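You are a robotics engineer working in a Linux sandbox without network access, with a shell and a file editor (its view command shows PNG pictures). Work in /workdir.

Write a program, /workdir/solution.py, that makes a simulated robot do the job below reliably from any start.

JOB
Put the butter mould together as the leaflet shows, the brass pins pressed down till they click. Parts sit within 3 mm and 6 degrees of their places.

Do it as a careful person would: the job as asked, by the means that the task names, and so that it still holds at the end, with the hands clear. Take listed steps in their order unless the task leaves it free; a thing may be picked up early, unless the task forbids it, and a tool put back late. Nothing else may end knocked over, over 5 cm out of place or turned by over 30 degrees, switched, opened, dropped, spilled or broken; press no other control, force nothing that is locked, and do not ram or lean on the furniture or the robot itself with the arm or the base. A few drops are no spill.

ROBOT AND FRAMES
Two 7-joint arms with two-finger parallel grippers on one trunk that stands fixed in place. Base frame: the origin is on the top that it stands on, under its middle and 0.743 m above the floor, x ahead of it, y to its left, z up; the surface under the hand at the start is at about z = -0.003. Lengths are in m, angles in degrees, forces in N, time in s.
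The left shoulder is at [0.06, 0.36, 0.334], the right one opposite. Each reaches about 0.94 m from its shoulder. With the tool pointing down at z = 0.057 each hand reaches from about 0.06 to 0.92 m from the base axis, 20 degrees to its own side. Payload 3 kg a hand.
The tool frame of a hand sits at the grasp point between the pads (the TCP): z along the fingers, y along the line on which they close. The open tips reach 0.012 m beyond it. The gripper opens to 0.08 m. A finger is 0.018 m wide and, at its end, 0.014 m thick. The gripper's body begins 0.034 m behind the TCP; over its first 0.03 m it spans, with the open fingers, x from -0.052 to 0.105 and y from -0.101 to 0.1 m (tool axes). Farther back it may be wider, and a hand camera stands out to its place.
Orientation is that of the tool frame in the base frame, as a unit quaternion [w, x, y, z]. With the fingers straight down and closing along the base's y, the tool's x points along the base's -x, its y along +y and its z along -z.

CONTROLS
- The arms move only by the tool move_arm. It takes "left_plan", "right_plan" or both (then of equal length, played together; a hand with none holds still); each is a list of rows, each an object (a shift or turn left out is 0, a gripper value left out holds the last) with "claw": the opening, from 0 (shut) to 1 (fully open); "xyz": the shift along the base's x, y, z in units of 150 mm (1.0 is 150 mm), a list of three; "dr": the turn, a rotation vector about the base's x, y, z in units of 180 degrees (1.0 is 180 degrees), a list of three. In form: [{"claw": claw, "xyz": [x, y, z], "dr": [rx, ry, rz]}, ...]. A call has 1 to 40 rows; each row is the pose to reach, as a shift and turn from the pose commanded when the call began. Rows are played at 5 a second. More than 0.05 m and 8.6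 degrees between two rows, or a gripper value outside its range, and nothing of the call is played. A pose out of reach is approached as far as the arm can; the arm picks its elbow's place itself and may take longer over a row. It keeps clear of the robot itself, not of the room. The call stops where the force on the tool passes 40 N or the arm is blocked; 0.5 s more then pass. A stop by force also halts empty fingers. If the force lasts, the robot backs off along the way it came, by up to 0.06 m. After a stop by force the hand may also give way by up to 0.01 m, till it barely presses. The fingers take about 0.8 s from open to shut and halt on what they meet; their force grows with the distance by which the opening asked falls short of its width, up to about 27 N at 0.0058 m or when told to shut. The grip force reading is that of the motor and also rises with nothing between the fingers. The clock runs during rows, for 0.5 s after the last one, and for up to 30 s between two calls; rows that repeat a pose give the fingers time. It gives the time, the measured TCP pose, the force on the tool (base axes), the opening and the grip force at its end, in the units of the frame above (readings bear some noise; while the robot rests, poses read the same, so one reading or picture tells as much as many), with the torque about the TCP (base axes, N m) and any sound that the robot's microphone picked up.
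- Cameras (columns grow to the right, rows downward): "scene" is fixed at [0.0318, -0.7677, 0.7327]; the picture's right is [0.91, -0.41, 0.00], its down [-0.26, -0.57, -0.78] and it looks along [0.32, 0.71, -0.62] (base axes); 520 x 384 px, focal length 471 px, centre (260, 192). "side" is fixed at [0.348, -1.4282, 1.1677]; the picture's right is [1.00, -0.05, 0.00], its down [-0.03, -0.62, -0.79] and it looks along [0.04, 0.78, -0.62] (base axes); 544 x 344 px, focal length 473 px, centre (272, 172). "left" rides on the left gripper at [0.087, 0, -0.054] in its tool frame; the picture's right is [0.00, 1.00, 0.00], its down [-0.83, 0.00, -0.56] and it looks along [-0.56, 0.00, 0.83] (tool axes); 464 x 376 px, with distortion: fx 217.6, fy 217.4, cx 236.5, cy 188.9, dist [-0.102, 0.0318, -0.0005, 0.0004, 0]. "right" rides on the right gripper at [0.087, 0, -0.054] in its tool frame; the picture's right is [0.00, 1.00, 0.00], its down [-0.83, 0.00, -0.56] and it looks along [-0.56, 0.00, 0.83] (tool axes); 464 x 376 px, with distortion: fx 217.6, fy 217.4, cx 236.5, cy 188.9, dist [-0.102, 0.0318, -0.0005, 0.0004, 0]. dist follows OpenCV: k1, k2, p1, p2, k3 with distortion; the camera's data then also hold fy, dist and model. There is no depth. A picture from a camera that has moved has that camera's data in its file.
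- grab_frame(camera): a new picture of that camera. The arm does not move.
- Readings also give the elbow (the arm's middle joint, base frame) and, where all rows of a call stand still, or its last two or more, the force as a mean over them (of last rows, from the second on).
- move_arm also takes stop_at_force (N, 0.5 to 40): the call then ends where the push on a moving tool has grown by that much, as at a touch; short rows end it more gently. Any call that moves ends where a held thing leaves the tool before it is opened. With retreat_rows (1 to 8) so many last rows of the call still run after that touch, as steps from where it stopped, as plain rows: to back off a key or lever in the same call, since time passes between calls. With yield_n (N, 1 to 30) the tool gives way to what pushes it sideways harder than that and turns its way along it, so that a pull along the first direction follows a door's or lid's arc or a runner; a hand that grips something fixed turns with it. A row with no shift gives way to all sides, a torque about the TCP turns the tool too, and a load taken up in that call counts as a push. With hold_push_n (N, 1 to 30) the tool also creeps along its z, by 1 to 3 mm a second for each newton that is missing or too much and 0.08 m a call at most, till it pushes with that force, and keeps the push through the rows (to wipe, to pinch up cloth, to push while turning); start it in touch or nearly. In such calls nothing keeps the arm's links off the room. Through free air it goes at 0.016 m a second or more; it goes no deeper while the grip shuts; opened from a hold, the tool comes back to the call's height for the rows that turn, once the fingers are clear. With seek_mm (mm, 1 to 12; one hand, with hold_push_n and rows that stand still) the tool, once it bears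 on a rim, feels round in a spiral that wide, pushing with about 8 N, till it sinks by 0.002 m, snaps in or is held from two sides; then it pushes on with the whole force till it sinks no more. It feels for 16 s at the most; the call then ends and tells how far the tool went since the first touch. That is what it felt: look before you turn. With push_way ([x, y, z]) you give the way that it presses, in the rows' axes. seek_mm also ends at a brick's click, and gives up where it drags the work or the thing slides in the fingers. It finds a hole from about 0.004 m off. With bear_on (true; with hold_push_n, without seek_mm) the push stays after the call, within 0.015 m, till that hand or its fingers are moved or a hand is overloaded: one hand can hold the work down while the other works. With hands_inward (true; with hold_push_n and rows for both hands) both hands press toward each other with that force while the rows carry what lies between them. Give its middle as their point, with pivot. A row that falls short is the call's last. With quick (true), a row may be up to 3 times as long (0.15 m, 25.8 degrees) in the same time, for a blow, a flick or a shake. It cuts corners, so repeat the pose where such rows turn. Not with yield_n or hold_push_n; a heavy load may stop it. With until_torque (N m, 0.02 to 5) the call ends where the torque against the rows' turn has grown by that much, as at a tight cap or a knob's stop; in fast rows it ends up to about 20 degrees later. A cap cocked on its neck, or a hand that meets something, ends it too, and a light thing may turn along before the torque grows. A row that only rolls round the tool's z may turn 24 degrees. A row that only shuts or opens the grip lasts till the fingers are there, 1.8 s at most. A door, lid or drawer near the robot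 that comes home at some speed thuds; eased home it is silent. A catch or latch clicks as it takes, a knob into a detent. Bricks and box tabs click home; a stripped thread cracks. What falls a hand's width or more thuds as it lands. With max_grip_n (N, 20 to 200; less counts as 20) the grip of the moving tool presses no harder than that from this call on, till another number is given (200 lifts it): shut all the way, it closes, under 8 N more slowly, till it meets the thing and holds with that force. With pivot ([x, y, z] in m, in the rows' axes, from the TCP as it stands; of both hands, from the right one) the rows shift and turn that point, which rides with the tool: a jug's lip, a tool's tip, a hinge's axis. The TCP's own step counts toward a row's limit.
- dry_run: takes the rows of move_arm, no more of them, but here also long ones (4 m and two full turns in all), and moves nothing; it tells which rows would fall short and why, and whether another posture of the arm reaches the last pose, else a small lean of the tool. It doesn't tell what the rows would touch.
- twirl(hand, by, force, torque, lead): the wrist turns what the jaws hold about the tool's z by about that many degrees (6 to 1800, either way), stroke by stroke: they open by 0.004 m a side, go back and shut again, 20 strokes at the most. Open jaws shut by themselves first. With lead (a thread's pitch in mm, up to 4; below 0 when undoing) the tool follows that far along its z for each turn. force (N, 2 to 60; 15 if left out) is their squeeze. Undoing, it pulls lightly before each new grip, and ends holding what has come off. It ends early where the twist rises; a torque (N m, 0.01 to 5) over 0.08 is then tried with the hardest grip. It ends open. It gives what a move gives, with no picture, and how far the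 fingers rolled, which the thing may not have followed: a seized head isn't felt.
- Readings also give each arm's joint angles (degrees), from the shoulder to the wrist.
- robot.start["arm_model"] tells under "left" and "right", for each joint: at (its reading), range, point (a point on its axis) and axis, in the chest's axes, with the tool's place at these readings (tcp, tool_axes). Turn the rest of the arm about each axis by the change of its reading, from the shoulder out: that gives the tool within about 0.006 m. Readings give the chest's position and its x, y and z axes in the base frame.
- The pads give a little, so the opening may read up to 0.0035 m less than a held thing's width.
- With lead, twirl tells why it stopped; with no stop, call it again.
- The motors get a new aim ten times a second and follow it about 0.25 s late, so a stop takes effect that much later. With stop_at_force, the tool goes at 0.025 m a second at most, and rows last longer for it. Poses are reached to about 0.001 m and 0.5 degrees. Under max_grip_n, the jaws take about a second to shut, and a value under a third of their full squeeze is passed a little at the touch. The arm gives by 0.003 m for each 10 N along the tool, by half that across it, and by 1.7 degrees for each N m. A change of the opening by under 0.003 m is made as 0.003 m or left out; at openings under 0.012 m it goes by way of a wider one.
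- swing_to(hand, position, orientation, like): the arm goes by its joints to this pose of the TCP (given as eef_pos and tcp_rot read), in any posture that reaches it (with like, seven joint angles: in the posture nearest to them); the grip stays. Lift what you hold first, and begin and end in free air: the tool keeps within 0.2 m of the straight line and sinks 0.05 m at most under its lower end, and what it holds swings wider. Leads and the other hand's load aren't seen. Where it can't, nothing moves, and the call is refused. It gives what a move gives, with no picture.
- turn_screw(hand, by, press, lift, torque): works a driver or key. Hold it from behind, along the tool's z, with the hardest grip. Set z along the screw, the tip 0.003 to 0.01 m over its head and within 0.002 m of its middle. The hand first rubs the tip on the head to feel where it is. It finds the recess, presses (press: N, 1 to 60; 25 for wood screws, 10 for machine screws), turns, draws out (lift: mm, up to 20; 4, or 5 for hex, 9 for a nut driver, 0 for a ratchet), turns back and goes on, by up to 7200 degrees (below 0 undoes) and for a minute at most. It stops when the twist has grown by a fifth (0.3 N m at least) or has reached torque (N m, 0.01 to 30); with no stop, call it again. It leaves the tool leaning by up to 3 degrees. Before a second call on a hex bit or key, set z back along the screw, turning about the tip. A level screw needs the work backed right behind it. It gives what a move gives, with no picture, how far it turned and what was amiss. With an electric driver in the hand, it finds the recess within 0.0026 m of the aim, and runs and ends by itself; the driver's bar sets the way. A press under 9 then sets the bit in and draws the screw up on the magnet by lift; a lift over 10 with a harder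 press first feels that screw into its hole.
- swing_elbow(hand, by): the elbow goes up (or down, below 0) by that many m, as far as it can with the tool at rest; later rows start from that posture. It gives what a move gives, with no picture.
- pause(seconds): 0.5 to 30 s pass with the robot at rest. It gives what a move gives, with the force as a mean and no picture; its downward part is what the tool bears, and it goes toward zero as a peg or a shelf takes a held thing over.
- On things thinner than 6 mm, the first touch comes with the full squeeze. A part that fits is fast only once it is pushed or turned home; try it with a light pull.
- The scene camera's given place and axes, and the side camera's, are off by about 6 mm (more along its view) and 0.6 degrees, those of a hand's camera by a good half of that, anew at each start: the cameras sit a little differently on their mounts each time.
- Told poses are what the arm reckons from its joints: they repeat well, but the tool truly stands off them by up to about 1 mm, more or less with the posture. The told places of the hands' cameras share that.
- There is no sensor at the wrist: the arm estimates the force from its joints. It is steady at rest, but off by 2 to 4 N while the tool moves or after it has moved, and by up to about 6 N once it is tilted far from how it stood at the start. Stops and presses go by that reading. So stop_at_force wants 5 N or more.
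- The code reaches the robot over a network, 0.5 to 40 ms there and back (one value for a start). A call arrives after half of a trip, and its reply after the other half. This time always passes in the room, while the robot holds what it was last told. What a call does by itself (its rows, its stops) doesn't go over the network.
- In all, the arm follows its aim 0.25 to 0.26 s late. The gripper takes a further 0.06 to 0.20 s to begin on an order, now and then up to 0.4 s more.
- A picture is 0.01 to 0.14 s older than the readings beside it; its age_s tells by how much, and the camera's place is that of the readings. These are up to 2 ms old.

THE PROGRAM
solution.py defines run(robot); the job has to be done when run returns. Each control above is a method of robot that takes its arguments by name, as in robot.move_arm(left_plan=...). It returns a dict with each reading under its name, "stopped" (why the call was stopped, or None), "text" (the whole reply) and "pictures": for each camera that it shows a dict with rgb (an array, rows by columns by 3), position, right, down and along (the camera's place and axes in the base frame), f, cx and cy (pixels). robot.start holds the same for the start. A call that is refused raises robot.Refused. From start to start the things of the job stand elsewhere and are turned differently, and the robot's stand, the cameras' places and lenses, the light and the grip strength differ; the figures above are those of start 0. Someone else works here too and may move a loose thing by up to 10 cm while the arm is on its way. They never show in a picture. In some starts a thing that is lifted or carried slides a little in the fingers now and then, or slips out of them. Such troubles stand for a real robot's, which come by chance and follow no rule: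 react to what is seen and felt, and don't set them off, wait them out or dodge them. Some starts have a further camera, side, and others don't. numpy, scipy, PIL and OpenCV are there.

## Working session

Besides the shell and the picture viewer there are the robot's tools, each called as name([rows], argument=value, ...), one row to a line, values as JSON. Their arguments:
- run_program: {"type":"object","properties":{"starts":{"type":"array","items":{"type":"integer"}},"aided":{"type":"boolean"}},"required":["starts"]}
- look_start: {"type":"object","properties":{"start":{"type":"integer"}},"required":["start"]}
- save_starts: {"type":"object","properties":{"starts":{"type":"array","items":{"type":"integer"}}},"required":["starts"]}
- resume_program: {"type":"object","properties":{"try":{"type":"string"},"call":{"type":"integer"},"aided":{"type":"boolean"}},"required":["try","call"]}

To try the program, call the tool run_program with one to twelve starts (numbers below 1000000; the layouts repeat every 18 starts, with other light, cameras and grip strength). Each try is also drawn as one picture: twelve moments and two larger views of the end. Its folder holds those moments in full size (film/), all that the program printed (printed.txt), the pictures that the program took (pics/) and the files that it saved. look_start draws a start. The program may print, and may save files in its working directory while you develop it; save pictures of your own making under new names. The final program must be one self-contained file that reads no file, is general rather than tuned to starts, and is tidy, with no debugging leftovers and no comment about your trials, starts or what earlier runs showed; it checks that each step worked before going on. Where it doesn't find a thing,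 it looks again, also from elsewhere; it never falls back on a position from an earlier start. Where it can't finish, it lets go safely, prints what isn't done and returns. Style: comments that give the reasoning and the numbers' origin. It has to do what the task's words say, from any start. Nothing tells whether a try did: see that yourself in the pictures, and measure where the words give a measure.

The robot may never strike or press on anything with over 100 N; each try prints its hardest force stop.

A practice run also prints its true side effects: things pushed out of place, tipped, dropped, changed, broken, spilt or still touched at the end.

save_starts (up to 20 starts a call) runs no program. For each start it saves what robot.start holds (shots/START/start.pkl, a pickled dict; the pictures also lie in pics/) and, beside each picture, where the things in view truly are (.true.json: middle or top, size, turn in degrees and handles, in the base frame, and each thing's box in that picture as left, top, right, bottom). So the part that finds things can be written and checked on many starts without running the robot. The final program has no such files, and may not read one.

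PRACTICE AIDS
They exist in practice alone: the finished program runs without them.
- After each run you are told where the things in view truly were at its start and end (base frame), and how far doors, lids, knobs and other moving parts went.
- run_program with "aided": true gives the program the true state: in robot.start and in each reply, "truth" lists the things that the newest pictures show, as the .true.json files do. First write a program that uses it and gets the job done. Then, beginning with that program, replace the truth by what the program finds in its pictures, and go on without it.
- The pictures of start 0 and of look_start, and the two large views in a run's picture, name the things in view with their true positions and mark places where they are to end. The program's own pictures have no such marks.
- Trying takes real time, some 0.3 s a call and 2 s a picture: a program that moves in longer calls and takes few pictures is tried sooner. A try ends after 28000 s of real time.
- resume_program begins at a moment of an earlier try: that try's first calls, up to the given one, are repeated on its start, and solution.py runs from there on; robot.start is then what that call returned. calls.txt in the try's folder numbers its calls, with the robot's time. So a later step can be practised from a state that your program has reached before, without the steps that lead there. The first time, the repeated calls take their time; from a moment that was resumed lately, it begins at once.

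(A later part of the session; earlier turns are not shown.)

```bash
cd /workdir && sed -n 420,750p src/e_job.py
```

```text
                takes = [costs + self.reach(arm, part, pose(shifts[k]) @ part.T, tools, widths)[0] for arm in self.arms]
                ways.append((min(np.min(takes), 8) + 30 * (free.query(shifts[k])[0] - gaps[k]), angle, shifts[k]))
        tips, costs = touches(0, 14, 27, 40, 55)
        fingers, steps, options = some(hand_boxes(0), 0, 6), np.arange(0, 0.12, 0.002), []
        for worth, _, shift in sorted(ways):
            if any(option.cost < worth + 3 for option in options):
                break
            for on_top, back in ((True, np.array([0, 0, 1])), (False, -unit(shift))):
                # Each way of holding the hand, backed off from the part's middle till it is just clear of it.
                tools = np.array([pose(part.middle + back * step) for step in steps]) @ tips[:, None]
                clear = clearance(moved(tools.reshape(-1, 4, 4), fingers), part.boxes, 0.01).reshape(len(tips), -1) > MM
                tools = inv(part.T) @ tools[np.arange(len(tips)), clear.argmax(1)]
                # Under the tips, a round part would roll, and one that lies on something would drag that along.
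                extra = worth + (8 * (part.shape.is_round or part.parent is not self.scene.table) if on_top else 2)
                for arm in self.arms:
                    (first, starts), (last, ends) = (self.reach(arm, part, T, tools, 0 * costs)
                                                     for T in (part.T, pose(shift) @ part.T))
                    total = np.where(abs(starts - ends).max(1) < 1, costs + first + last + extra, np.inf)
                    k = total.argmin()
                    options.append(Nudge(total[k], arm, part, part.T @ tools[k], starts[k], shift, on_top))
        if all(np.isinf(option.cost) for option in options):
            raise Setback(f"no hand can get at the {part.shape.name}")
        return min(options, key=lambda option: option.cost)

    # -- handling -----------------------------------------------------------

    def check_grip(self, arm):
        """Notice that the load has left the fingers: no part is thinner than 7 mm."""
        part = self.load(arm)
        if part and arm.opening < 0.005:
            self.doubtful[part] = np.r_[part.middle[:2], 0.04]  # about half the mould's height
            part.put(*self.origins[part])  # it may well have fallen back there
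            raise Setback(f"the {part.shape.name} slipped out of the fingers")

    def grip(self, carry):
        arm, part, scene = carry.arm, carry.part, self.scene
        ground, planned = part if part.parent is scene.table else part.parent, part.T
        self.travel(arm, carry.start)
        opening = min(carry.width + SPARE, 0.08)
        arm.set_opening(opening)
        for height in (0.05, 0.03):  # at 0.03 the fingertips are still over the part
            view = self.observe(arm, ground)
            if part is not ground:
                scene.adjust([view], [ground, part], (4, 3, 2))
            scene.check_grooves(part, [view])
            match, count = scene.match([part], [view])
            note('aim', part, match, count)  #DEV
            if match < 0.25 and count > 30:
                raise self.doubt(part, arm.failure(part.T @ carry.grasp, f"does not see the {part.shape.name}"))
            target = part.T @ carry.grasp
            if (differs(planned, part.T, 0.012, 8)
                    or clearance(moved(target[None], hand_boxes(opening)), self.obstacles(arm, 0)) < -4 * MM):
                raise Setback(f"things near the {part.shape.name} have been moved")
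            arm.rehearse(target)
            arm.move(raised(target, height), 0.015)
        arm.move(target, 0.005, stop_at_force=TOUCH)
        if differs(arm.T, target, 3 * MM, 3):
            raise self.doubt(part, arm.failure(target, f"met something on the way to the {part.shape.name}"))
        arm.set_opening(0)
        if abs(arm.opening - carry.width) > 0.0045:  # the pads give by up to 3.5 mm
            arm.set_opening(opening)
            raise self.doubt(part, arm.failure(target, f"missed the {part.shape.name}"))

    def ungrip(self, arm):
        """Open and rise; where a yoke's leg is over a finger, draw the fingers out first."""
        arm.set_opening(arm.opening + SPARE)
        rising = moved(np.array([raised(arm.T, height) for height in (0.015, 0.03, 0.05)]), hand_boxes(arm.opening))
        if clearance(rising, self.obstacles(arm, 0)).min() < -3 * MM:
            arm.move(arm.T @ pose((0, 0, -0.045)), 0.005, stop_at_force=2 * TOUCH)
        arm.move(raised(arm.T, 0.06), 0.01)

    def drag(self, carry):
        """Slide what the part sits in over the table to the spot."""
        arm, support, table = carry.arm, carry.part.parent, self.scene.table
        self.grip(carry)
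        hold = inv(support.T) @ arm.T
        target = table.T @ carry.spot @ hold
        arm.move(raised(target, (arm.T - target)[2, 3]), 0.002, stop_at_force=2 * TOUCH)
        support.put(table, inv(table.T) @ arm.T @ inv(hold), LYING)
        self.ungrip(arm)
        self.observe(arm, support)

    def nudge(self, nudge):
        arm = nudge.arm
        self.travel(arm, nudge.start)
        arm.rehearse(nudge.tool)
        arm.set_opening(0)
        arm.move(raised(nudge.tool, -0.01 * nudge.on_top), 0.004, stop_at_force=TOUCH)
        how = {"hold_push_n": TOUCH, "push_way": [0, 0, -1]} if nudge.on_top else {"stop_at_force": TOUCH}
        arm.move(pose(nudge.shift) @ arm.T, 0.004, **how)
        arm.failures.append(nudge.tool)  # should the part have stayed, another way is tried
        self.doubtful[nudge.part] = nudge.part.middle + nudge.shift

    def take(self, carry):
        arm, part = carry.arm, carry.part
        self.grip(carry)
        # The pads centre the part as planned; along them it stays as the hand has met it.
        error = to_vector(inv(arm.T) @ part.T @ carry.grasp) * (1, 0, 1, 0, 1, 0)
        self.origins[part] = (part.parent, part.local, part.freedom)
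        part.put(arm, from_vector(error) @ inv(carry.grasp), HELD)
        arm.move(raised(arm.T, 0.03), 0.005)  # gently out of its slot
        arm.move(raised(arm.T, HOVER - 0.03), 0.015)
        self.check_grip(arm)

    def aim(self, arm, view, again):
        """Settle how the load hangs over the mould, by a second picture if one will not do, and check the mould."""
        scene, part, views = self.scene, self.load(arm), [view]
        if again or arm.T[2, 2] > -0.7 or scene.match([part], views)[0] < GOOD:
            views += self.look_across(arm)
            self.check_grip(arm)
            scene.adjust(views, [self.base] + views[1:], (4, 3, 2))
            scene.follow(part, views)
            note('across', len(views), part, self.base, views[-1], views[-1].T[:3, 2] @ arm.T[:3, 1], scene.match([part], views[-1:]))  #DEV
        self.inspect(views)
        if self.doubtful:
            raise Setback("a part of the mould seems to have moved")

    def lead_in(self, part, spot):
        """Poses, in the seat's frame, that a part passes on its way home. The last is 4 mm too deep."""
        if part.shape is SIDE:
            # One end first: that end, 8 mm lower than the other, dips in with 2 mm
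            # to spare and slides up to the slot's end, which lines up the other.
            return [place_mm(x, 0, 6.3) @ turn("y", 2.7) for x in (-2, 0.8)] + [place_mm(0.6, 0, -4)]
        if part.shape is PIN:
            # Through the yoke's hole, where that is; then the pin draws the loose yoke over the base's hole.
            holes = [(inv(spot) @ yoke.local)[:2, 3] / MM for yoke in self.seated if yoke.shape is YOKE]
            return [place_mm(*min(holes, key=norm), z) for z in (90, 62)] + [place_mm(0, 0, z) for z in (30, -4)]
        return [place_mm(0, 0, -4)]

    def put(self, carry):
        """Lower the load into its spot till it touches. If that is too early, lift, look and aim again."""
        arm, part, support, spot = carry.arm, carry.part, carry.support, carry.spot
        planned, seating = support.T, support is self.base
        self.travel(arm, carry.end)

        def over(height, lead=pose()):
            T = raised(support.T @ spot @ lead @ inv(part.local), height)
            return pose(np.cross(T[:3, 1], (0, 0, along * MM)) + T[:3, 1] * across * MM) @ T

        heights = np.arange(0.006, HOVER, 0.002)
        rising = moved(np.array([raised(support.T @ spot, h) for h in heights]), part.shape.boxes)
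        entry = heights[np.argmax(clearance(rising, self.obstacles(arm, 0)) > 5 * MM)]
        for attempt, (along, across) in enumerate(PECKS[:1] + PECKS):
            view = self.observe(arm, support)
            if differs(planned, support.T, 0.012, 5):
                raise Setback("the mould has been moved")
            if attempt and seating:
                self.aim(arm, view, attempt > 1)
            arm.rehearse(over(-4 * MM))
            arm.move(over(entry), 0.005, stop_at_force=2 * TOUCH)
            if attempt == 0:
                continue  # the deciding picture is the one from just above the spot
            arm.clicked = False
            for target in [over(0, lead) for lead in self.lead_in(part, spot)] if seating else [over(-4 * MM)]:
                arm.move(target, 0.002, stop_at_force=TOUCH)
                if arm.readings["stopped"] and part.shape is PIN:
                    break
            self.check_grip(arm)
            short = (arm.T - over(0))[2, 3]
            note('short', short * 1000, attempt, part)  #DEV
            if short < (HOME.get(part.shape, 6) if seating else 10) * MM:
                part.put(support, spot, SLOTTED if seating else LYING)
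                return self.ungrip(arm)
            arm.move(raised(arm.T, entry - short), 0.01)
        raise arm.failure(arm.T, f"did not get the {part.shape.name} into its place")

    def press(self, pin):
        """Press the pin down with the shut fingertips, harder step by step, till it clicks."""
        tips, costs = touches(0, 14, 27)
        tools = raised(tips, PIN.corners[:, 2].max())
        options = []
        for arm in self.arms:
            cost, q = self.reach(arm, pin, pin.T, raised(tools, CATCH), np.zeros(len(tools)))
            options += zip(cost + costs + abs(q - arm.joints).max(1), tools, q, itertools.repeat(arm))
        cost, tool, q, arm = min(options, key=lambda option: option[0])
        if np.isinf(cost):
            raise Setback("no hand has room to press the pin")
        self.travel(arm, q)
        self.observe(arm, self.base)
        home = pin.T @ tool
        arm.rehearse(raised(home, -6 * MM))  # under the full push the arm's aim lies that low
        arm.set_opening(0)
        arm.move(raised(home, CATCH + 0.008), 0.015)
        arm.clicked, unloaded = False, arm.force
        arm.move(raised(home, -2 * MM), 0.002, stop_at_force=TOUCH)
        for _ in range(14):
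            if arm.clicked or norm(arm.force - unloaded) > PRESS:
                break
            arm.move(raised(arm.T, -1.5 * MM), MM)
        proud = (arm.T - home)[2, 3]
        note('press', arm.hand, arm.clicked, proud * 1000, to_vector(inv(DOWN) @ tool))  #DEV
        arm.move(raised(arm.T, 0.05), 0.01)
        arm.set_opening(0.05)
        if not arm.clicked and abs(proud) > CATCH / 2:
            if not 0 < proud < HOME[PIN] * MM:  # it is not in the base's hole after all
                self.unseat(pin)
                self.doubt(pin)
            raise arm.failure(home, "did not make the pin click")
        self.unpressed.remove(pin)

    def inspect(self, views, newest=None):
        """Doubt each part of the mould that could be out of place and does not show in it.

        Those are the newest, a side till a yoke holds it, and the yokes, which can slide along the sides.
        """
        yoked = any(part.shape is YOKE for part in self.seated)
        for part in self.seated:
            if part is newest or part.shape is YOKE or (part.shape is SIDE and not yoked):
                self.scene.adjust(views, [part], (5, 3, 2) if part.shape is YOKE else (2, 2))
                match, count = self.scene.match([part], views)
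                if part is newest or match < SEEN: note('seat', part, match, count)  #DEV
                if match < SEEN and (count > 30 * len(views) or part is newest):
                    self.doubt(part)

    def rise(self):
        """Bring the hands straight up out of the work."""
        for arm in self.arms:
            missing = self.scene.table.T[2, 3] + 0.2 - arm.T[2, 3]
            if missing > 0.01:
                arm.move(raised(arm.T, min(missing, HOVER)), 0.02)

    def advance(self):
        """Clear up one doubt, or make one press, carry or shift towards the first step that is not done."""
        if self.doubtful:
            thing, centre = next(iter(self.doubtful.items()))
            self.seek(thing, centre)
            return self.doubtful.pop(thing)
        if self.unpressed:
            return self.press(*self.unpressed)
        shape, seats = self.missing()[0]
        for arm in self.arms:
            if self.load(arm) and self.load(arm).shape is not shape:  # an earlier step has come undone
                return self.let_go(arm)
        parts = [t for t in self.scene.things if t.shape is shape and t not in self.seated]
        begun = [part for part in parts if part in self.origins]
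        carry = self.plan([part for part in begun if part.parent in self.arms] or begun or parts, seats)
        arm, part = carry.arm, carry.part
        note('plan', arm.hand, part, carry.cost, type(carry).__name__, *((carry.shift, carry.on_top, carry.tool[2, 2]) if isinstance(carry, Nudge) else (carry.width, (part.T @ carry.grasp)[2, 2], (carry.spot @ carry.grasp)[2, 2], 'seat' if getattr(carry, 'support', 0) is self.base else 'TABLE', carry.spot[:3, 3], carry.spot[2, :3])))  #DEV
        if isinstance(carry, Drag):
            return self.drag(carry)
        if isinstance(carry, Nudge):
            return self.nudge(carry)
        if not self.load(arm):
            self.take(carry)
        self.put(carry)
        if carry.support is self.base:
            self.seated.append(part)
            if shape is not PIN:
                self.inspect([self.observe(arm, self.base)], part)
            elif not arm.clicked:
                self.unpressed.add(part)

    def persist(self, tries, step, *arguments):
        """Do a step, beginning it anew after a setback. The last try's setback is passed on."""
        for left in reversed(range(tries)):
            try:
                return step(*arguments)
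            except (Setback, self.robot.Refused) as setback:
                note('SETBACK', str(setback))  #DEV
                reason = setback
            try:
                for arm in self.arms:
                    self.check_grip(arm)
            except Setback as slip:
                reason = slip
            if not left:
                raise reason
            print(f"Setback: {reason}.")
            self.rise()

    def missing(self):
        """The leaflet's steps that are still to do, each with its empty seats."""
        steps = [(shape, [seat for seat in seats if not any(
            part.shape is shape and norm((part.rest - seat)[:3, 3]) < 0.01 for part in self.seated)])
            for shape, seats in STEPS]
        return [step for step in steps if step[1]]

    def assemble(self):
        for _ in range(70):  # ten parts, and room for detours and repairs
            if self.doubtful or self.unpressed or self.missing():
                self.persist(6, self.advance)
                self.rise()

    def let_go(self, arm):
        """Set a load down on a free spot, or else on whatever is under it."""
        with suppress(Setback, self.robot.Refused):
            self.put(self.plan([self.load(arm)], []))
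        if self.load(arm):
            arm.move(raised(arm.T, -arm.T[2, 3]), 0.005, stop_at_force=TOUCH)
            self.load(arm).hand_to(self.scene.table, LYING)
            self.ungrip(arm)
        self.rise()

    def finish(self):
        """Empty the hands and take them away from the mould."""
        for arm in self.arms:
            if self.load(arm):
                self.let_go(arm)
        self.rise()
        for arm in self.arms:
            with suppress(Setback):
                if not arm.parked:
                    self.park(arm, self.base.boxes)


def run(robot):
    job = Job(robot)
    for attempt in range(4):
        try:
            job.survey(attempt)
            break
        except (Setback, robot.Refused) as setback:
            print(f"Setback: {setback}.")
    else:
        print("Not done: nothing was put together, since not all things were found.")
        return
    if SURVEY_ONLY: return  #DEV
    try:
        job.assemble()
    except (Setback, robot.Refused) as setback:
        print(f"Giving up: {setback}.")
    job.finish()
    left = ", ".join(shape.name for shape, _ in job.missing())
    print(f"Not done: {left}." if left else "The butter mould is put together.")
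```

```bash
cd /workdir && cat n.sh k.sh src/z_rec.py src/x_slips.py && cat dev/lib.py && ls dev runs | head -150
```

```text
#!/bin/bash
# n.sh run from to : notes between two calls
awk -v a=$2 -v b=$3 '{n=$1; gsub(/[#>]/,"",n); if(n+0>=a && n+0<=b) print}' /workdir/runs/$1/notes.txt | sed -E 's/stopped in row ([0-9]+) \([a-z]+ hand\): the force on the tool changed.*/TOUCH/' | cut -c1-${4:-200}
#!/bin/bash
# k.sh run from to : key notes
./n.sh $1 ${2:-0} ${3:-99999} 400 | grep -E "plan|SETB|locate|stays|knock|DROP|across|slid|> short |> press $4" | sed -E 's/ off\[[^]]*\]//; s/\[0 0 1\]$//' | cut -c1-150


# ======== development recorder (not part of the final file) ========
import pickle as _pk, time as _tm, traceback as _tb
LOG = []; TXT = []; STATE = {}; JOB = []
_NAMES = {'butter mould base':BASE,'carved print block':BLOCK,'grooved side':SIDE,'end piece':END,'wooden yoke':YOKE,'brass pin':PIN,'butter presser':PRESSER,'long drainer':LONG_DRAINER,'short drainer':SHORT_DRAINER,'leaflet':LEAFLET}
_U = np.array([1e3] * 3 + [57.3] * 3)
def _fmt(x):
    if isinstance(x, Thing):
        tr = next((o['truth'] for n, k, o in LOG[::-1] if 'truth' in o and any(_NAMES.get(t['name']) is x.shape for t in o['truth'])), [])
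        c = apply(x.T, (x.shape.corners.min(0) + x.shape.corners.max(0)) / 2); yaw = np.degrees(np.arctan2(x.T[1, 0], x.T[0, 0]))
        per = 360 / len(equal_turns(x.shape))
        e = [np.r_[(c - t['centre']) * 1e3, (yaw - t['yaw'] - 90 * (x.shape is LEAFLET) + per / 2) % per - per / 2, t['tilt']] for t in tr if _NAMES.get(t['name']) is x.shape]
        return '<%s off%s%s>' % (x.shape.name.split()[0], _fmt((x.offset * _U).round(1)), ' err' + _fmt(min(e, key=lambda v: norm(v[:3])).round(1)) if e else '')
    if isinstance(x, Frame): return _fmt((x.offset * _U).round(2))
    if isinstance(x, (np.ndarray, list, tuple)): return '[' + ' '.join('%g' % round(float(v), 3) for v in np.ravel(x)) + ']'
    if isinstance(x, (float, np.floating)): return '%.2f' % x
    return str(x)
def _snap():
    if not JOB: return
    j = JOB[0]; sc = j.scene; key = lambda p: 'table' if p is sc.table else p.hand if isinstance(p, Arm) else sc.things.index(p)
    i = max([i for i, l in enumerate(LOG) if l[0] == 'grab_frame'], default=0)
    STATE[i] = dict(things=[(t.shape.name, key(t.parent), t.rest.copy(), t.offset.copy(), t.freedom, t in j.seated) for t in sc.things], table=(sc.table.rest, sc.table.offset), mounts={a.hand: a.mount.offset for a in j.arms})
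def note(*a): TXT.append('%d> ' % (len(LOG) - 1) + ' '.join(_fmt(x) for x in a))
_real = _run = run; _init = Job.__init__
def _i(s, r): _init(s, r); JOB.append(s)
Job.__init__ = _i
class _Rec:
    def __init__(s, r): s.r = r; s.start = r.start; s.Refused = r.Refused; LOG.append(('start', {}, r.start))
    def __getattr__(s, n):
        def f(**k):
            if n != 'pause' and LOG[-1][0] == 'grab_frame': _snap()
            try: o = getattr(s.r, n)(**k)
            except s.Refused as e:
                LOG.append((n, k, {'refused': str(e)})); note('REFUSED', n, e); raise
            LOG.append((n, k, o))
            h = k.get('hand') or k.get('camera') or ('left' if 'left_plan' in k else 'right')
            x = [l for l in o['text'].split('\n') if l and not l.startswith(('time', 'left_', 'right_', 'chest', 'left joints', 'right joints'))] if n != 'grab_frame' else []
            if h + '_eef_pos' in o and (n != 'pause' or len(x) > 1):
                off = ''
                if 'like' in k and abs(np.array(k['like']) - o[h + '_joint angles']).max() > 8: off = 'OFF ' + _fmt(np.round(k['like']))
                TXT.append('  #%d ' % (len(LOG) - 1) + ' '.join(_fmt(v) for v in (n[:4], h[0], o['time'], np.array(o[h + '_eef_pos']) * 1e3, np.round(o[h + '_joint angles']), o[h + '_wrist_force'], o[h + '_gripper_width'] * 1e3, o['stopped'] or '', ' | '.join(x), off)))
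            return o
        return f
def run(robot):
    t0 = _tm.time()
    try: _run(_Rec(robot))
    finally:
        _snap(); print('cpu', round(_tm.process_time()), 'calls', len(LOG), 'pics', sum(l[0] == 'grab_frame' for l in LOG))
        _pk.dump(LOG, open('log.pkl', 'wb')); _pk.dump(STATE, open('state.pkl', 'wb')); open('notes.txt', 'w').write('\n'.join(TXT) + '\n')
def _run(robot):
    rng=np.random.default_rng(int(abs(robot.start['left_eef_pos'][0])*1e4)+SEED); done=set(); put=Job.put
    def slipping(job,carry):
        arm,part=carry.arm,carry.part
        if part not in done and rng.random()<CHANCE.get(part.shape,0):
            done.add(part)
            if rng.random()<.2:
                arm.move(pose((*rng.normal(0,.002,2),-rng.uniform(0,.07)))@arm.T); rows=[{'claw':1}]
            else:
                other=job.other(arm)
                q0=arm.joints; q1=arm.route(carry.end,job.on_tool(arm),job.obstacles(arm))[0]; f=rng.uniform(0.1,1)
                d=norm(np.diff(arm.chain.forward([q0,q1])[:,:3,3],axis=0)); f0=max(0,f-.1/d)
                job.swing(arm,q0+f0*(q1-q0))
                rows=arm.rows_to(pose((arm.chain.forward(q0+f*(q1-q0))[0]-arm.T)[:3,3])@arm.T,.049)
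                rows=[{**r,'claw':min(1,arm.opening/.08+.4)} if k>=len(rows)-2 else r for k,r in enumerate(rows)]
            arm.play(rows); arm.set_opening(0); note('DROP',part)
            raise Setback('dev drop')
        done.add(part)
        return put(job,carry)
    Job.put=slipping
    _real(robot)
import pickle,time,sys,functools,os
exec(''.join(open('/workdir/src/'+f).read() for f in('a_geom.py','b_shapes.py','c_vision.py','d_arm.py','e_job.py') if os.path.exists('/workdir/src/'+f)))
np.set_printoptions(suppress=True,linewidth=220)
NAMES={'butter mould base':BASE,'carved print block':BLOCK,'grooved side':SIDE,'end piece':END,'wooden yoke':YOKE,'brass pin':PIN,'butter presser':PRESSER,'long drainer':LONG_DRAINER,'short drainer':SHORT_DRAINER,'leaflet':LEAFLET}
TR=pickle.load(open('/workdir/dev/truth18.pkl','rb'))
U=np.array([1e3]*3+[57.3]*3)
if 'STAND' not in globals():STAND = joined([boxes_around([cuboid(110,110,(0,60)),cuboid((-110,70),56,(60,115))],.005),capsule(np.array([0,0,.11]),(-.12,0,.9),.03)])
def tposes(th): return [(NAMES[t['name']],pose([*t['centre'][:2],t['foot_top_z'][0]])@turn('z',t['yaw']+90*(t['name']=='leaflet'))) for t in th]
def terr(th,tp):
    e=[to_vector(inv(T@E)@th.T)*U for k,T in tp if k is th.shape for E in ([pose(),turn('z',180)] if k is SIDE else equal_turns(k))]
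    return min(e,key=lambda v:norm(v)).round(1) if e else None
def load(run):
    L=pickle.load(open(f'/workdir/runs/{run}/log.pkl','rb'));rd=dict(L[0][2]);arms={h:Arm(None,h,rd) for h in('left','right')};V={}
    for i,(n,k,o) in enumerate(L):
        if n=='grab_frame':
            V[i]=View(o['pictures'][k['camera']],arms[k['camera']].mount,joined([STAND]+[a.boxes for a in arms.values()]));V[i].tool=arms[k['camera']].T
        else: rd.update(o)
    return L,arms,V
def overlay(v,sc,k=2,things=None):
    im=cv2.resize(v.image[:,:,::-1].clip(0,255).astype(np.uint8),None,fx=k,fy=k,interpolation=cv2.INTER_CUBIC)
    for t in things or sc.things:
        e=v.edges(t,sc.things,3)
        for u,r,w in zip(v.project(e.points)[0],e.misses,e.weights):
            cv2.circle(im,tuple(np.round(((u+.5)*k-.5)*16).astype(int)),12,(0,255,0) if abs(r)<1 and w>.2 else(0,0,255),-1,cv2.LINE_AA,4)
    return im
def sheet(ims,c,name='a'):
    ims=list(ims)+[ims[0]*0]*(-len(ims)%c)
    cv2.imwrite(f'/workdir/dev/{name}.png',np.vstack([np.hstack(ims[i:i+c]) for i in range(0,len(ims),c)]))
note=lambda *a:None
BYNAME={s.name:s for s in NAMES.values()}
class Fake:
    def __init__(s,st):s.start=st;s.Refused=KeyError
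@functools.cache
def logs(run): return pickle.load(open(f'/workdir/runs/{run}/log.pkl','rb')),pickle.load(open(f'/workdir/runs/{run}/state.pkl','rb'))
def mkview(run,j,i):
    L,S=logs(run);rd=dict(L[0][2])
    for n,k,o in L[:i]:rd.update(o)
    h=L[i][1]['camera']
    return View(L[i][2]['pictures'][h],getattr(j,h).mount,joined([STAND]+[Arm(None,a,rd).boxes for a in('left','right')]))
def restore(run,i):
    """job as it stood after working on picture i; that view; its arm"""
    L,S=logs(run);rd=dict(L[0][2])
    for n,k,o in L[:i]:rd.update(o)
    j=Job(Fake(rd));st=S[i];sc=j.scene;sc.table.rest,sc.table.offset=st['table'];j.room=ROOM
    for a in j.arms:a.mount.offset=st['mounts'][a.hand]
    sc.things=[Thing(BYNAME[t[0]],None,t[2],t[4]) for t in st['things']]
    for th,t in zip(sc.things,st['things']):
        th.parent=sc.table if t[1]=='table' else getattr(j,t[1]) if isinstance(t[1],str) else sc.things[t[1]];th.offset=t[3]
        if t[5]:j.seated.append(th)
        if th.shape is BASE:j.base=th
    return j,mkview(run,j,i),getattr(j,L[i][1]['camera'])
def err(x,run,i):
    L,S=logs(run);tr=L[i][2].get('truth',[])
    c=apply(x.T,(x.shape.corners.min(0)+x.shape.corners.max(0))/2);yaw=np.degrees(np.arctan2(x.T[1,0],x.T[0,0]));per=360/len(equal_turns(x.shape))
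    e=[np.r_[(c-t['centre'])*1e3,(yaw-t['yaw']-90*(x.shape is LEAFLET)+per/2)%per-per/2,np.degrees(np.arccos(min(1,x.T[2,2])))-t['tilt']] for t in tr if NAMES.get(t['name']) is x.shape]
    return min(e,key=lambda v:norm(v[:3])).round(1) if e else np.full(5,np.nan)
def truths(run,calls,names=('side','end','yoke','pin','block','presser')):
    """true poses of the parts on the base, in its frame"""
    L,S=logs(run)
    for i in calls:
        tr=L[i][2].get('truth',[]);b=[t for t in tr if 'base' in t['name']]
        if not b:continue
        B=inv(pose([*b[0]['centre'][:2],b[0]['foot_top_z'][0]])@turn('z',b[0]['yaw']));out=[]
        for t in tr:
            p=apply(B,t['centre'])*1e3
            if any(n in t['name'] for n in names) and abs(p[0])<110 and abs(p[1])<60:out.append('%s(%.0f %.0f %.0f y%.0f t%.0f)'%(t['name'].split()[-1][:3],*p,(t['yaw']-b[0]['yaw']+90)%180-90,t['tilt']))
        print(i,*out)
def pics(run,a=0,b=9999): return [i for i,l in enumerate(logs(run)[0]) if l[0]=='grab_frame' and a<=i<=b]
def crop(v,th,k=3,size=300,sc=None):
    u=v.project(apply(th.T,th.shape.corners))[0];c=(u.min(0)+u.max(0))/2;h=min(max(np.ptp(u,axis=0).max()/2+8,40),230);k=size/2/h
    im=cv2.warpAffine(v.image[:,:,::-1].clip(0,255).astype(np.uint8),np.array([[k,0,size/2-k*c[0]],[0,k,size/2-k*c[1]]]),(size,size),flags=cv2.INTER_CUBIC)
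    if sc:
        e=v.edges(th,sc.things,2)
        for p,r,w in zip(v.project(e.points)[0],e.misses,e.weights*e.colours):cv2.circle(im,tuple(np.round(((p-c)*k+size/2)*16).astype(int)),14,(0,255,0) if abs(r)<1 and w>.15 else(0,0,255),-1,cv2.LINE_AA,4)
    return im
def label(im,s): cv2.putText(im,str(s),(3,16),0,.5,(0,255,255),1);return im
dev:
a.png
all_scene.png
b.png
drops.py
e1.py
e10.py
e2.py
e3.py
e4.py
e5.py
e6.py
e7.py
e8.py
e9.py
ed.py
feas.py
feas2.py
g2.py
g3.py
g4.py
g5.py
guard.py
guardE.pkl
kin0.py
lay.py
lay.txt
layouts.png
lib.py
lib0.py
ov
p1.py
p2.py
p3.py
p4.py
p5.py
p6.py
plot.py
q1.py
q2.py
q3.py
q4.py
q5.py
q6.py
r1.py
r2.py
r3.py
r4.py
r5.py
r6.py
r7.py
s0.txt
s1.txt
shapefit.py
shapefit2.py
sheet.py
show.py
sim.py
t1.py
t2.py
t3.py
t4.py
t5.py
t6.py
truth18.pkl
vis0.py

runs:
002_start1
003_start0
004_start0
005_start0
007_start0
008_start0
009_start1
009_start25
009_start3
009_start6
010_start0
011_start1
011_start2
011_start3
011_start4
011_start6
011_start8
012_start0
013_start1
013_start11
013_start12
013_start16
013_start17
013_start25
013_start6
013_start8
014_start0
015_start10
015_start13
015_start14
015_start15
015_start2
015_start23
015_start3
015_start9
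016_start15
017_start10
017_start13
017_start14
017_start15
017_start25
017_start3
018_start0
018_start10
018_start11
018_start16
018_start2
018_start4
019_start0
019_start1
019_start13
019_start25
020_start2
020_start6
020_start8
020_start9
021_start12
021_start16
021_start17
```

```bash
cd /workdir && cat src/a_geom.py src/b_shapes.py
```

```text
"""Put the butter mould together in the leaflet's order.

Print block, two grooved sides (grooves inward), two end pieces, two yokes, two
brass pins (pressed till they click), presser.

The hand cameras survey the table; things are found by colour and shape and then
measured by fitting their models' edges, which also calibrates the cameras' mounts
and gives the table's height. For each part a planner picks the arm and the grasp.
The part is measured again just before it is gripped, once more in the fingers
together with the mould, and a last time in its seat.

Poses are 4x4 matrices in the base frame. Lengths are in m unless marked mm.
"""
import itertools
from collections import namedtuple
from contextlib import suppress
from functools import cache

import cv2
import numpy as np
from scipy.sparse.csgraph import dijkstra
from scipy.spatial import ConvexHull, KDTree
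from scipy.spatial.transform import Rotation

MM = 0.001


class Setback(Exception):
    """A step did not work; the job looks again and plans anew."""


# ---------------------------------------------------------------------------
# Poses and boxes
# ---------------------------------------------------------------------------

def pose(position=(0, 0, 0), axes=np.eye(3)):
    T = np.eye(4)
    T[:3, :3], T[:3, 3] = axes, position
    return T


def turn(axis, degrees):
    return pose(axes=Rotation.from_euler(axis, degrees, degrees=True).as_matrix())


def place_mm(x, y, z, yaw=0):
    return pose(np.array([x, y, z]) * MM) @ turn("z", yaw)


def raised(T, height):
    return pose((0, 0, height)) @ T


def apply(T, points):
    return np.asarray(points) @ T[:3, :3].T + T[:3, 3]


def unit(v):
    return v / (norm(v, axis=-1, keepdims=True) + 1e-12)


def pointing(a, b):
    """A pose at a, with its z towards b."""
    return pose(a, Rotation.align_vectors([np.subtract(b, a)], [(0, 0, 1)])[0].as_matrix())


def from_vector(v):
    """Pose from a shift and a rotation vector (radians)."""
    return pose(v[:3], Rotation.from_rotvec(v[3:]).as_matrix())


def to_vector(T):
    return np.r_[T[:3, 3], Rotation.from_matrix(T[:3, :3]).as_rotvec()]


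def differs(A, B, distance, degrees):
    gap = to_vector(inv(A) @ B)
    return norm(gap[:3]) > distance or norm(gap[3:]) > np.radians(degrees)


inv, norm = np.linalg.inv, np.linalg.norm
DOWN = turn("y", 180)  # fingers straight down, closing along y

# Boxes with rounded corners: their poses (..., n, 4, 4) and, for each, three half
# extents and a radius. With extents of zero they also serve as capsules.
Boxes = namedtuple("Boxes", "T size")


def boxes_around(solids, radius=0.0):
    low = np.array([s.min(0) for s in solids])
    high = np.array([s.max(0) for s in solids])
    return Boxes(np.array([pose(c) for c in (low + high) / 2]),
                 np.c_[(high - low) / 2, np.full(len(solids), radius)])


def capsule(a, b, radius):
    half = norm(np.subtract(b, a)) / 2
    return Boxes((pointing(a, b) @ pose((0, 0, half)))[None], np.array([[0, 0, half, radius]]))


def moved(T, boxes):
    """The boxes carried along by one pose, or by each of a stack of poses."""
    return Boxes(T[..., None, :, :] @ boxes.T, boxes.size)


def grown(boxes, margin):
    return Boxes(boxes.T, boxes.size + (0, 0, 0, margin))


def some(boxes, start, stop=None):
    return Boxes(boxes.T[..., start:stop, :, :], boxes.size[start:stop])


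def joined(groups):
    return Boxes(np.concatenate([g.T for g in groups], -3), np.vstack([g.size for g in groups]))


def clearance(moving, fixed, enough=0.06):
    """For each of a stack of box sets, its least distance from the fixed boxes.

    The gap along any direction is a lower bound of the distance. Tried are the 15
    separating axes and the line between the boxes' (nearly) closest points.
    """
    def nearest(T, half, point):
        local = np.einsum("...ji,...j->...i", T[..., :3, :3], point - T[..., :3, 3])
        local = np.clip(local, -half, half)
        return np.einsum("...ij,...j->...i", T[..., :3, :3], local) + T[..., :3, 3]

    centres = moving.T[:, :, None, :3, 3]
    rough = norm(nearest(fixed.T, fixed.size[:, :3], centres) - centres, axis=-1)
    rough -= (norm(moving.size[:, :3], axis=1) + moving.size[:, 3])[:, None] + fixed.size[:, 3]
    k, i, j = np.nonzero(rough < enough)
    A, a, B, b = moving.T[k, i], moving.size[i], fixed.T[j], fixed.size[j]
    on_a = A[:, :3, 3]
    for _ in range(3):
        on_b = nearest(B, b[:, :3], on_a)
        on_a = nearest(A, a[:, :3], on_b)
    u, v = A[:, :3, :3].transpose(0, 2, 1), B[:, :3, :3].transpose(0, 2, 1)
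    crossed = np.cross(u[:, :, None], v[:, None]).reshape(-1, 9, 3)
    axes = np.concatenate([u, v, crossed, (on_b - on_a)[:, None]], 1) + 1e-9
    axes /= norm(axes, axis=2, keepdims=True)
    gaps = (abs(axes @ (B - A)[:, :3, 3:]) - abs(axes @ A[:, :3, :3]) @ a[:, :3, None]
            - abs(axes @ B[:, :3, :3]) @ b[:, :3, None])
    least = np.full(len(moving.T), enough)
    np.minimum.at(least, k, gaps.max((1, 2), initial=-1) - a[:, 3] - b[:, 3])
    return least


# ---------------------------------------------------------------------------
# The things. Their measured sizes are in mm, the origin is the middle of the foot.
# ---------------------------------------------------------------------------

def cuboid(*ranges):
    """Corners of a box; a range is (from, to), or a width about zero."""
    spans = [r if np.ndim(r) else (-r / 2, r / 2) for r in ranges]
    return np.array(list(itertools.product(*spans))) * MM


def rectangle(length, width, z, x=0, y=0):
    corners = ((1, 1), (-1, 1), (-1, -1), (1, -1))
    return np.array([(x + i * length / 2, y + j * width / 2, z) for i, j in corners]) * MM


def circle(radius, z, x=0, y=0):
    a = np.radians(np.arange(0, 360, 22.5))
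    return np.c_[x + radius * np.cos(a), y + radius * np.sin(a), z + 0 * a] * MM


def slab(length, width, foot, top, foot_chamfer=0, top_chamfer=0):
    levels = ((foot, foot_chamfer), (foot + foot_chamfer, 0), (top - top_chamfer, 0), (top, top_chamfer))
    return np.vstack([rectangle(length - 2 * c, width - 2 * c, z) for z, c in levels])


def turned(*profile):
    """A round solid from (radius, height) pairs."""
    return np.vstack([circle(r, z) for r, z in profile])


class Shape:
    """Convex solids, and the outlines of holes in their top (marks)."""

    def __init__(self, name, colour, solids, marks=(), grip=None, is_round=False):
        self.name, self.colour, self.solids = name, colour, solids
        self.grip, self.is_round = grip, is_round  # the box that fingers take; round about z?
        self.boxes = boxes_around(solids)
        self.corners = np.vstack(solids)
        self.planes, edges = [], []
        hulls = [ConvexHull(points) for points in solids]
        for index, hull in enumerate(hulls):
            self.planes.append(np.unique(hull.equations.round(6), axis=0))
            for face, neighbours in enumerate(hull.neighbors):
                for k, other in enumerate(neighbours):
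                    normals = hull.equations[[face, other], :3]
                    if other > face and normals[0] @ normals[1] < 0.9999:
                        edges.append((hull.points[np.delete(hull.simplices[face], k)], normals, index))
        for mark in marks:
            edges += [(mark[[k - 1, k]], [(0, 0, 1)] * 2, -1) for k in range(len(mark))]
        self.ends, self.normals, self.owner = (np.array(column) for column in zip(*edges))
        self.middle = np.average(self.boxes.T[:, :3, 3], axis=0, weights=[h.volume for h in hulls])
        self.radius = norm(self.corners - self.middle, axis=1).max()

    def outside(self, points):
        """How far the points lie outside (below zero: inside)."""
        return np.min([(points @ p[:, :3].T + p[:, 3]).max(1) for p in self.planes], 0)

    def hides(self, eye, points, owner=None):
        """Which points the solids hide from the eye (or touch), other than each point's own solid."""
        hidden = np.zeros(len(points), bool)
        sight = points - eye
        if (norm(np.cross(sight, self.middle - eye), axis=1) < self.radius * norm(sight, axis=1)).any():
            for index, planes in enumerate(self.planes):
                a, b = (p @ planes[:, :3].T + planes[:, 3] - 0.3 * MM for p in (points, eye))
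                crossing = a / (a - b + 1e-12)
                enters, leaves = np.where(a > 0, crossing, 0).max(1), np.where(b > 0, crossing, 1).min(1)
                hidden |= (enters <= leaves) & ~((a > 0) & (b > 0)).any(1) & (owner != index)
        return hidden

    def outline(self, eye, step):
        """Points `step` radians apart on the edges that show: silhouette, sharp folds, marks.

        Returns them with their edges' directions and outward normals.
        """
        start, along = self.ends[:, 0], self.ends[:, 1] - self.ends[:, 0]
        sight = eye - self.ends.mean(1)
        distance = norm(sight, axis=1)
        facing = np.einsum("ijk,ik->ij", self.normals, sight) / distance[:, None]
        sharp = ((self.normals[:, 0] * self.normals[:, 1]).sum(1) < 0.3) | (self.owner < 0)
        shows = (facing.prod(1) < 0) | (sharp & (facing > 0.12).all(1))
        angle = np.r_[0, np.cumsum(shows * norm(np.cross(along, sight), axis=1) / distance ** 2)]
        at = np.arange(step / 2, angle[-1], step)
        edge = np.searchsorted(angle, at) - 1
        points = start[edge] + along[edge] * ((at - angle[edge]) / np.diff(angle)[edge])[:, None]
        lifted = points + np.outer(self.owner[edge] < 0, (0, 0, 0.5 * MM))
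        seen = ~self.hides(eye, lifted, self.owner[edge])
        return points[seen], along[edge[seen]], self.normals[edge[seen]].sum(1)


def side_solids():
    """A 176 x 14 x 64 board less two grooves, 11 wide and 5 deep, in its +y face."""
    board = slab(176, 14, 0, 64, 1.2, 1.2)
    cuts = [((-88, -7), (88, 2)), ((-88, 2), (-66, 7)), ((-55, 2), (55, 7)), ((66, 2), (88, 7))]
    return [np.clip(board, np.r_[low, 0] * MM, np.r_[high, 64] * MM) for low, high in cuts]


BOTH = (1, -1)
TABLE = np.array([0.83, 1.37])  # depth and length, in m
BASE = Shape("base", "yellow", [cuboid(210, 116, (0, 22))],
             [rectangle(93.2, 37.2, 22)] + [rectangle(177.4, 15.2, 22, y=33 * s) for s in BOTH]
             + [circle(4.6, 22, x=78 * s) for s in BOTH])
BLOCK = Shape("print block", "red", [slab(107.6, 49.9, 5.5, 21.5, 0.3, 0.9), slab(92, 36, 0, 5.5, 1.3)],
              [circle(6.1, 21.5, x=7.7 * s) * (1, 1.2, 1) for s in BOTH],  # the carving's two ovals
              grip=cuboid(107.6, 49.9, (5.5, 21.5)))
SIDE = Shape("grooved side", "yellow", side_solids(), grip=cuboid(176, 14, (0, 64)))
END = Shape("end piece", "yellow", [slab(10, 60.8, 0, 56, 2, 2)], grip=cuboid(10, 60.8, (0, 56)))
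YOKE = Shape("yoke", "red",
             [cuboid(18, 104, (20, 36))]
             + [np.vstack([cuboid(18, (40.6 * s, 52 * s), (5.7, 20)), cuboid(18, (43.4 * s, 52 * s), (0, 0))])
                for s in BOTH],
             [circle(4.6, 36)], grip=cuboid(18, 104, (20, 36)))
PIN = Shape("brass pin", "brass",
            [turned((2.4, 0), (3.9, 3.7), (3.9, 86.4)), turned((9, 86.4), (9.9, 88.3), (9.9, 102.3), (6, 105.6))],
            grip=cuboid(20, 20, (86, 112)), is_round=True)  # a little high, to keep the fingers off the yoke
PRESSER = Shape("presser", "yellow",
                [slab(107, 49.3, 0, 11.6, 1.7, 0.7), turned((9, 11.6), (9, 50)),
                 turned((9, 50), (15, 58), (15, 75), (10.7, 78.5), (2, 80))],
                grip=cuboid(30, 30, (50, 80)), is_round=True)
LONG_DRAINER = Shape("long drainer", "yellow", [cuboid(116, 200, (0, 20))])
SHORT_DRAINER = Shape("short drainer", "yellow", [cuboid(104, 170, (0, 30))])
# The leaflet is a board that leans back by 30 degrees on its stand; its x points away from the reader.
LEANING = place_mm(-96, 0, 3) @ turn("y", 30)
LEAFLET = Shape("leaflet", "light", [apply(LEANING, cuboid((0, 4), 420, (0, 302)))])
LEAFLET.boxes = moved(LEANING, boxes_around([cuboid((0, 150), 420, (0, 302))], 3 * MM))

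# Where the drainers' slots hold their parts.
RACKS = {
    LONG_DRAINER: [(SIDE, place_mm(33 * s, 0, 8, 90)) for s in BOTH],
    SHORT_DRAINER: [(END, place_mm(28 * s, -40, 16)) for s in BOTH] + [(PIN, place_mm(28 * s, 50, 6)) for s in BOTH],
}

# The leaflet's steps: each kind of part with its seats on the base. The sides sink
# 8 mm into their slots, the yokes' bars rest on them, the pins' heads on the yokes.
STEPS = [
    (BLOCK, [place_mm(0, 0, 16.5)]),
    (SIDE, [place_mm(0, -33, 14), place_mm(0, 33, 14, 180)]),
    (END, [place_mm(60.5 * s, 0, 22) for s in BOTH]),
    (YOKE, [place_mm(78 * s, 0, 58) for s in BOTH]),
    (PIN, [place_mm(78 * s, 0, 8) for s in BOTH]),
    (PRESSER, [place_mm(0, 0, 38)]),
]


def equal_turns(shape):
    """The turns about its own z that leave a part looking and fitting the same."""
    step = {SIDE: 360, LONG_DRAINER: 360, SHORT_DRAINER: 360, LEAFLET: 360, PIN: 30}.get(shape, 180)
    return [turn("z", a) for a in range(0, 360, step)]


def tidied(shape, T):
    """Of the poses that look like this one, the one that suits the planner's grasps and seats."""
    if shape in (SIDE, END) and T[2, 2] < 0:  # they are the same upside down
        return T @ pose(shape.middle) @ turn("y", 180) @ pose(-shape.middle)
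    if shape is PIN:  # its y level
        return T @ turn("z", np.degrees(np.arctan2(T[2, 1], T[2, 0])))
    return T


@cache
def resting_poses(shape):
    """The distinct ways a part can rest on a level top at the origin, upright first."""
    hull = ConvexHull(shape.corners)
    found = []
    for plane in sorted(np.unique(hull.equations.round(5), axis=0), key=lambda plane: plane[2]):
        T = pose(axes=Rotation.align_vectors([(0, 0, -1)], [plane[:3]])[0].as_matrix()) @ pose(-shape.middle)
        height = -apply(T, shape.corners)[:, 2].min()
        plumb = apply(inv(T), circle(50, -1000) * height)  # under its middle, when tipped by 3 degrees any way
        stands = (plumb @ hull.equations[:, :3].T + hull.equations[:, 3]).max() < 0.02 * MM
        if stands and all(norm(apply(E, T[2, :3]) - old[2, :3]) > 0.3 for old in found for E in equal_turns(shape)):
            found.append(raised(tidied(shape, T) if shape is PIN else T, height))
    return found
```

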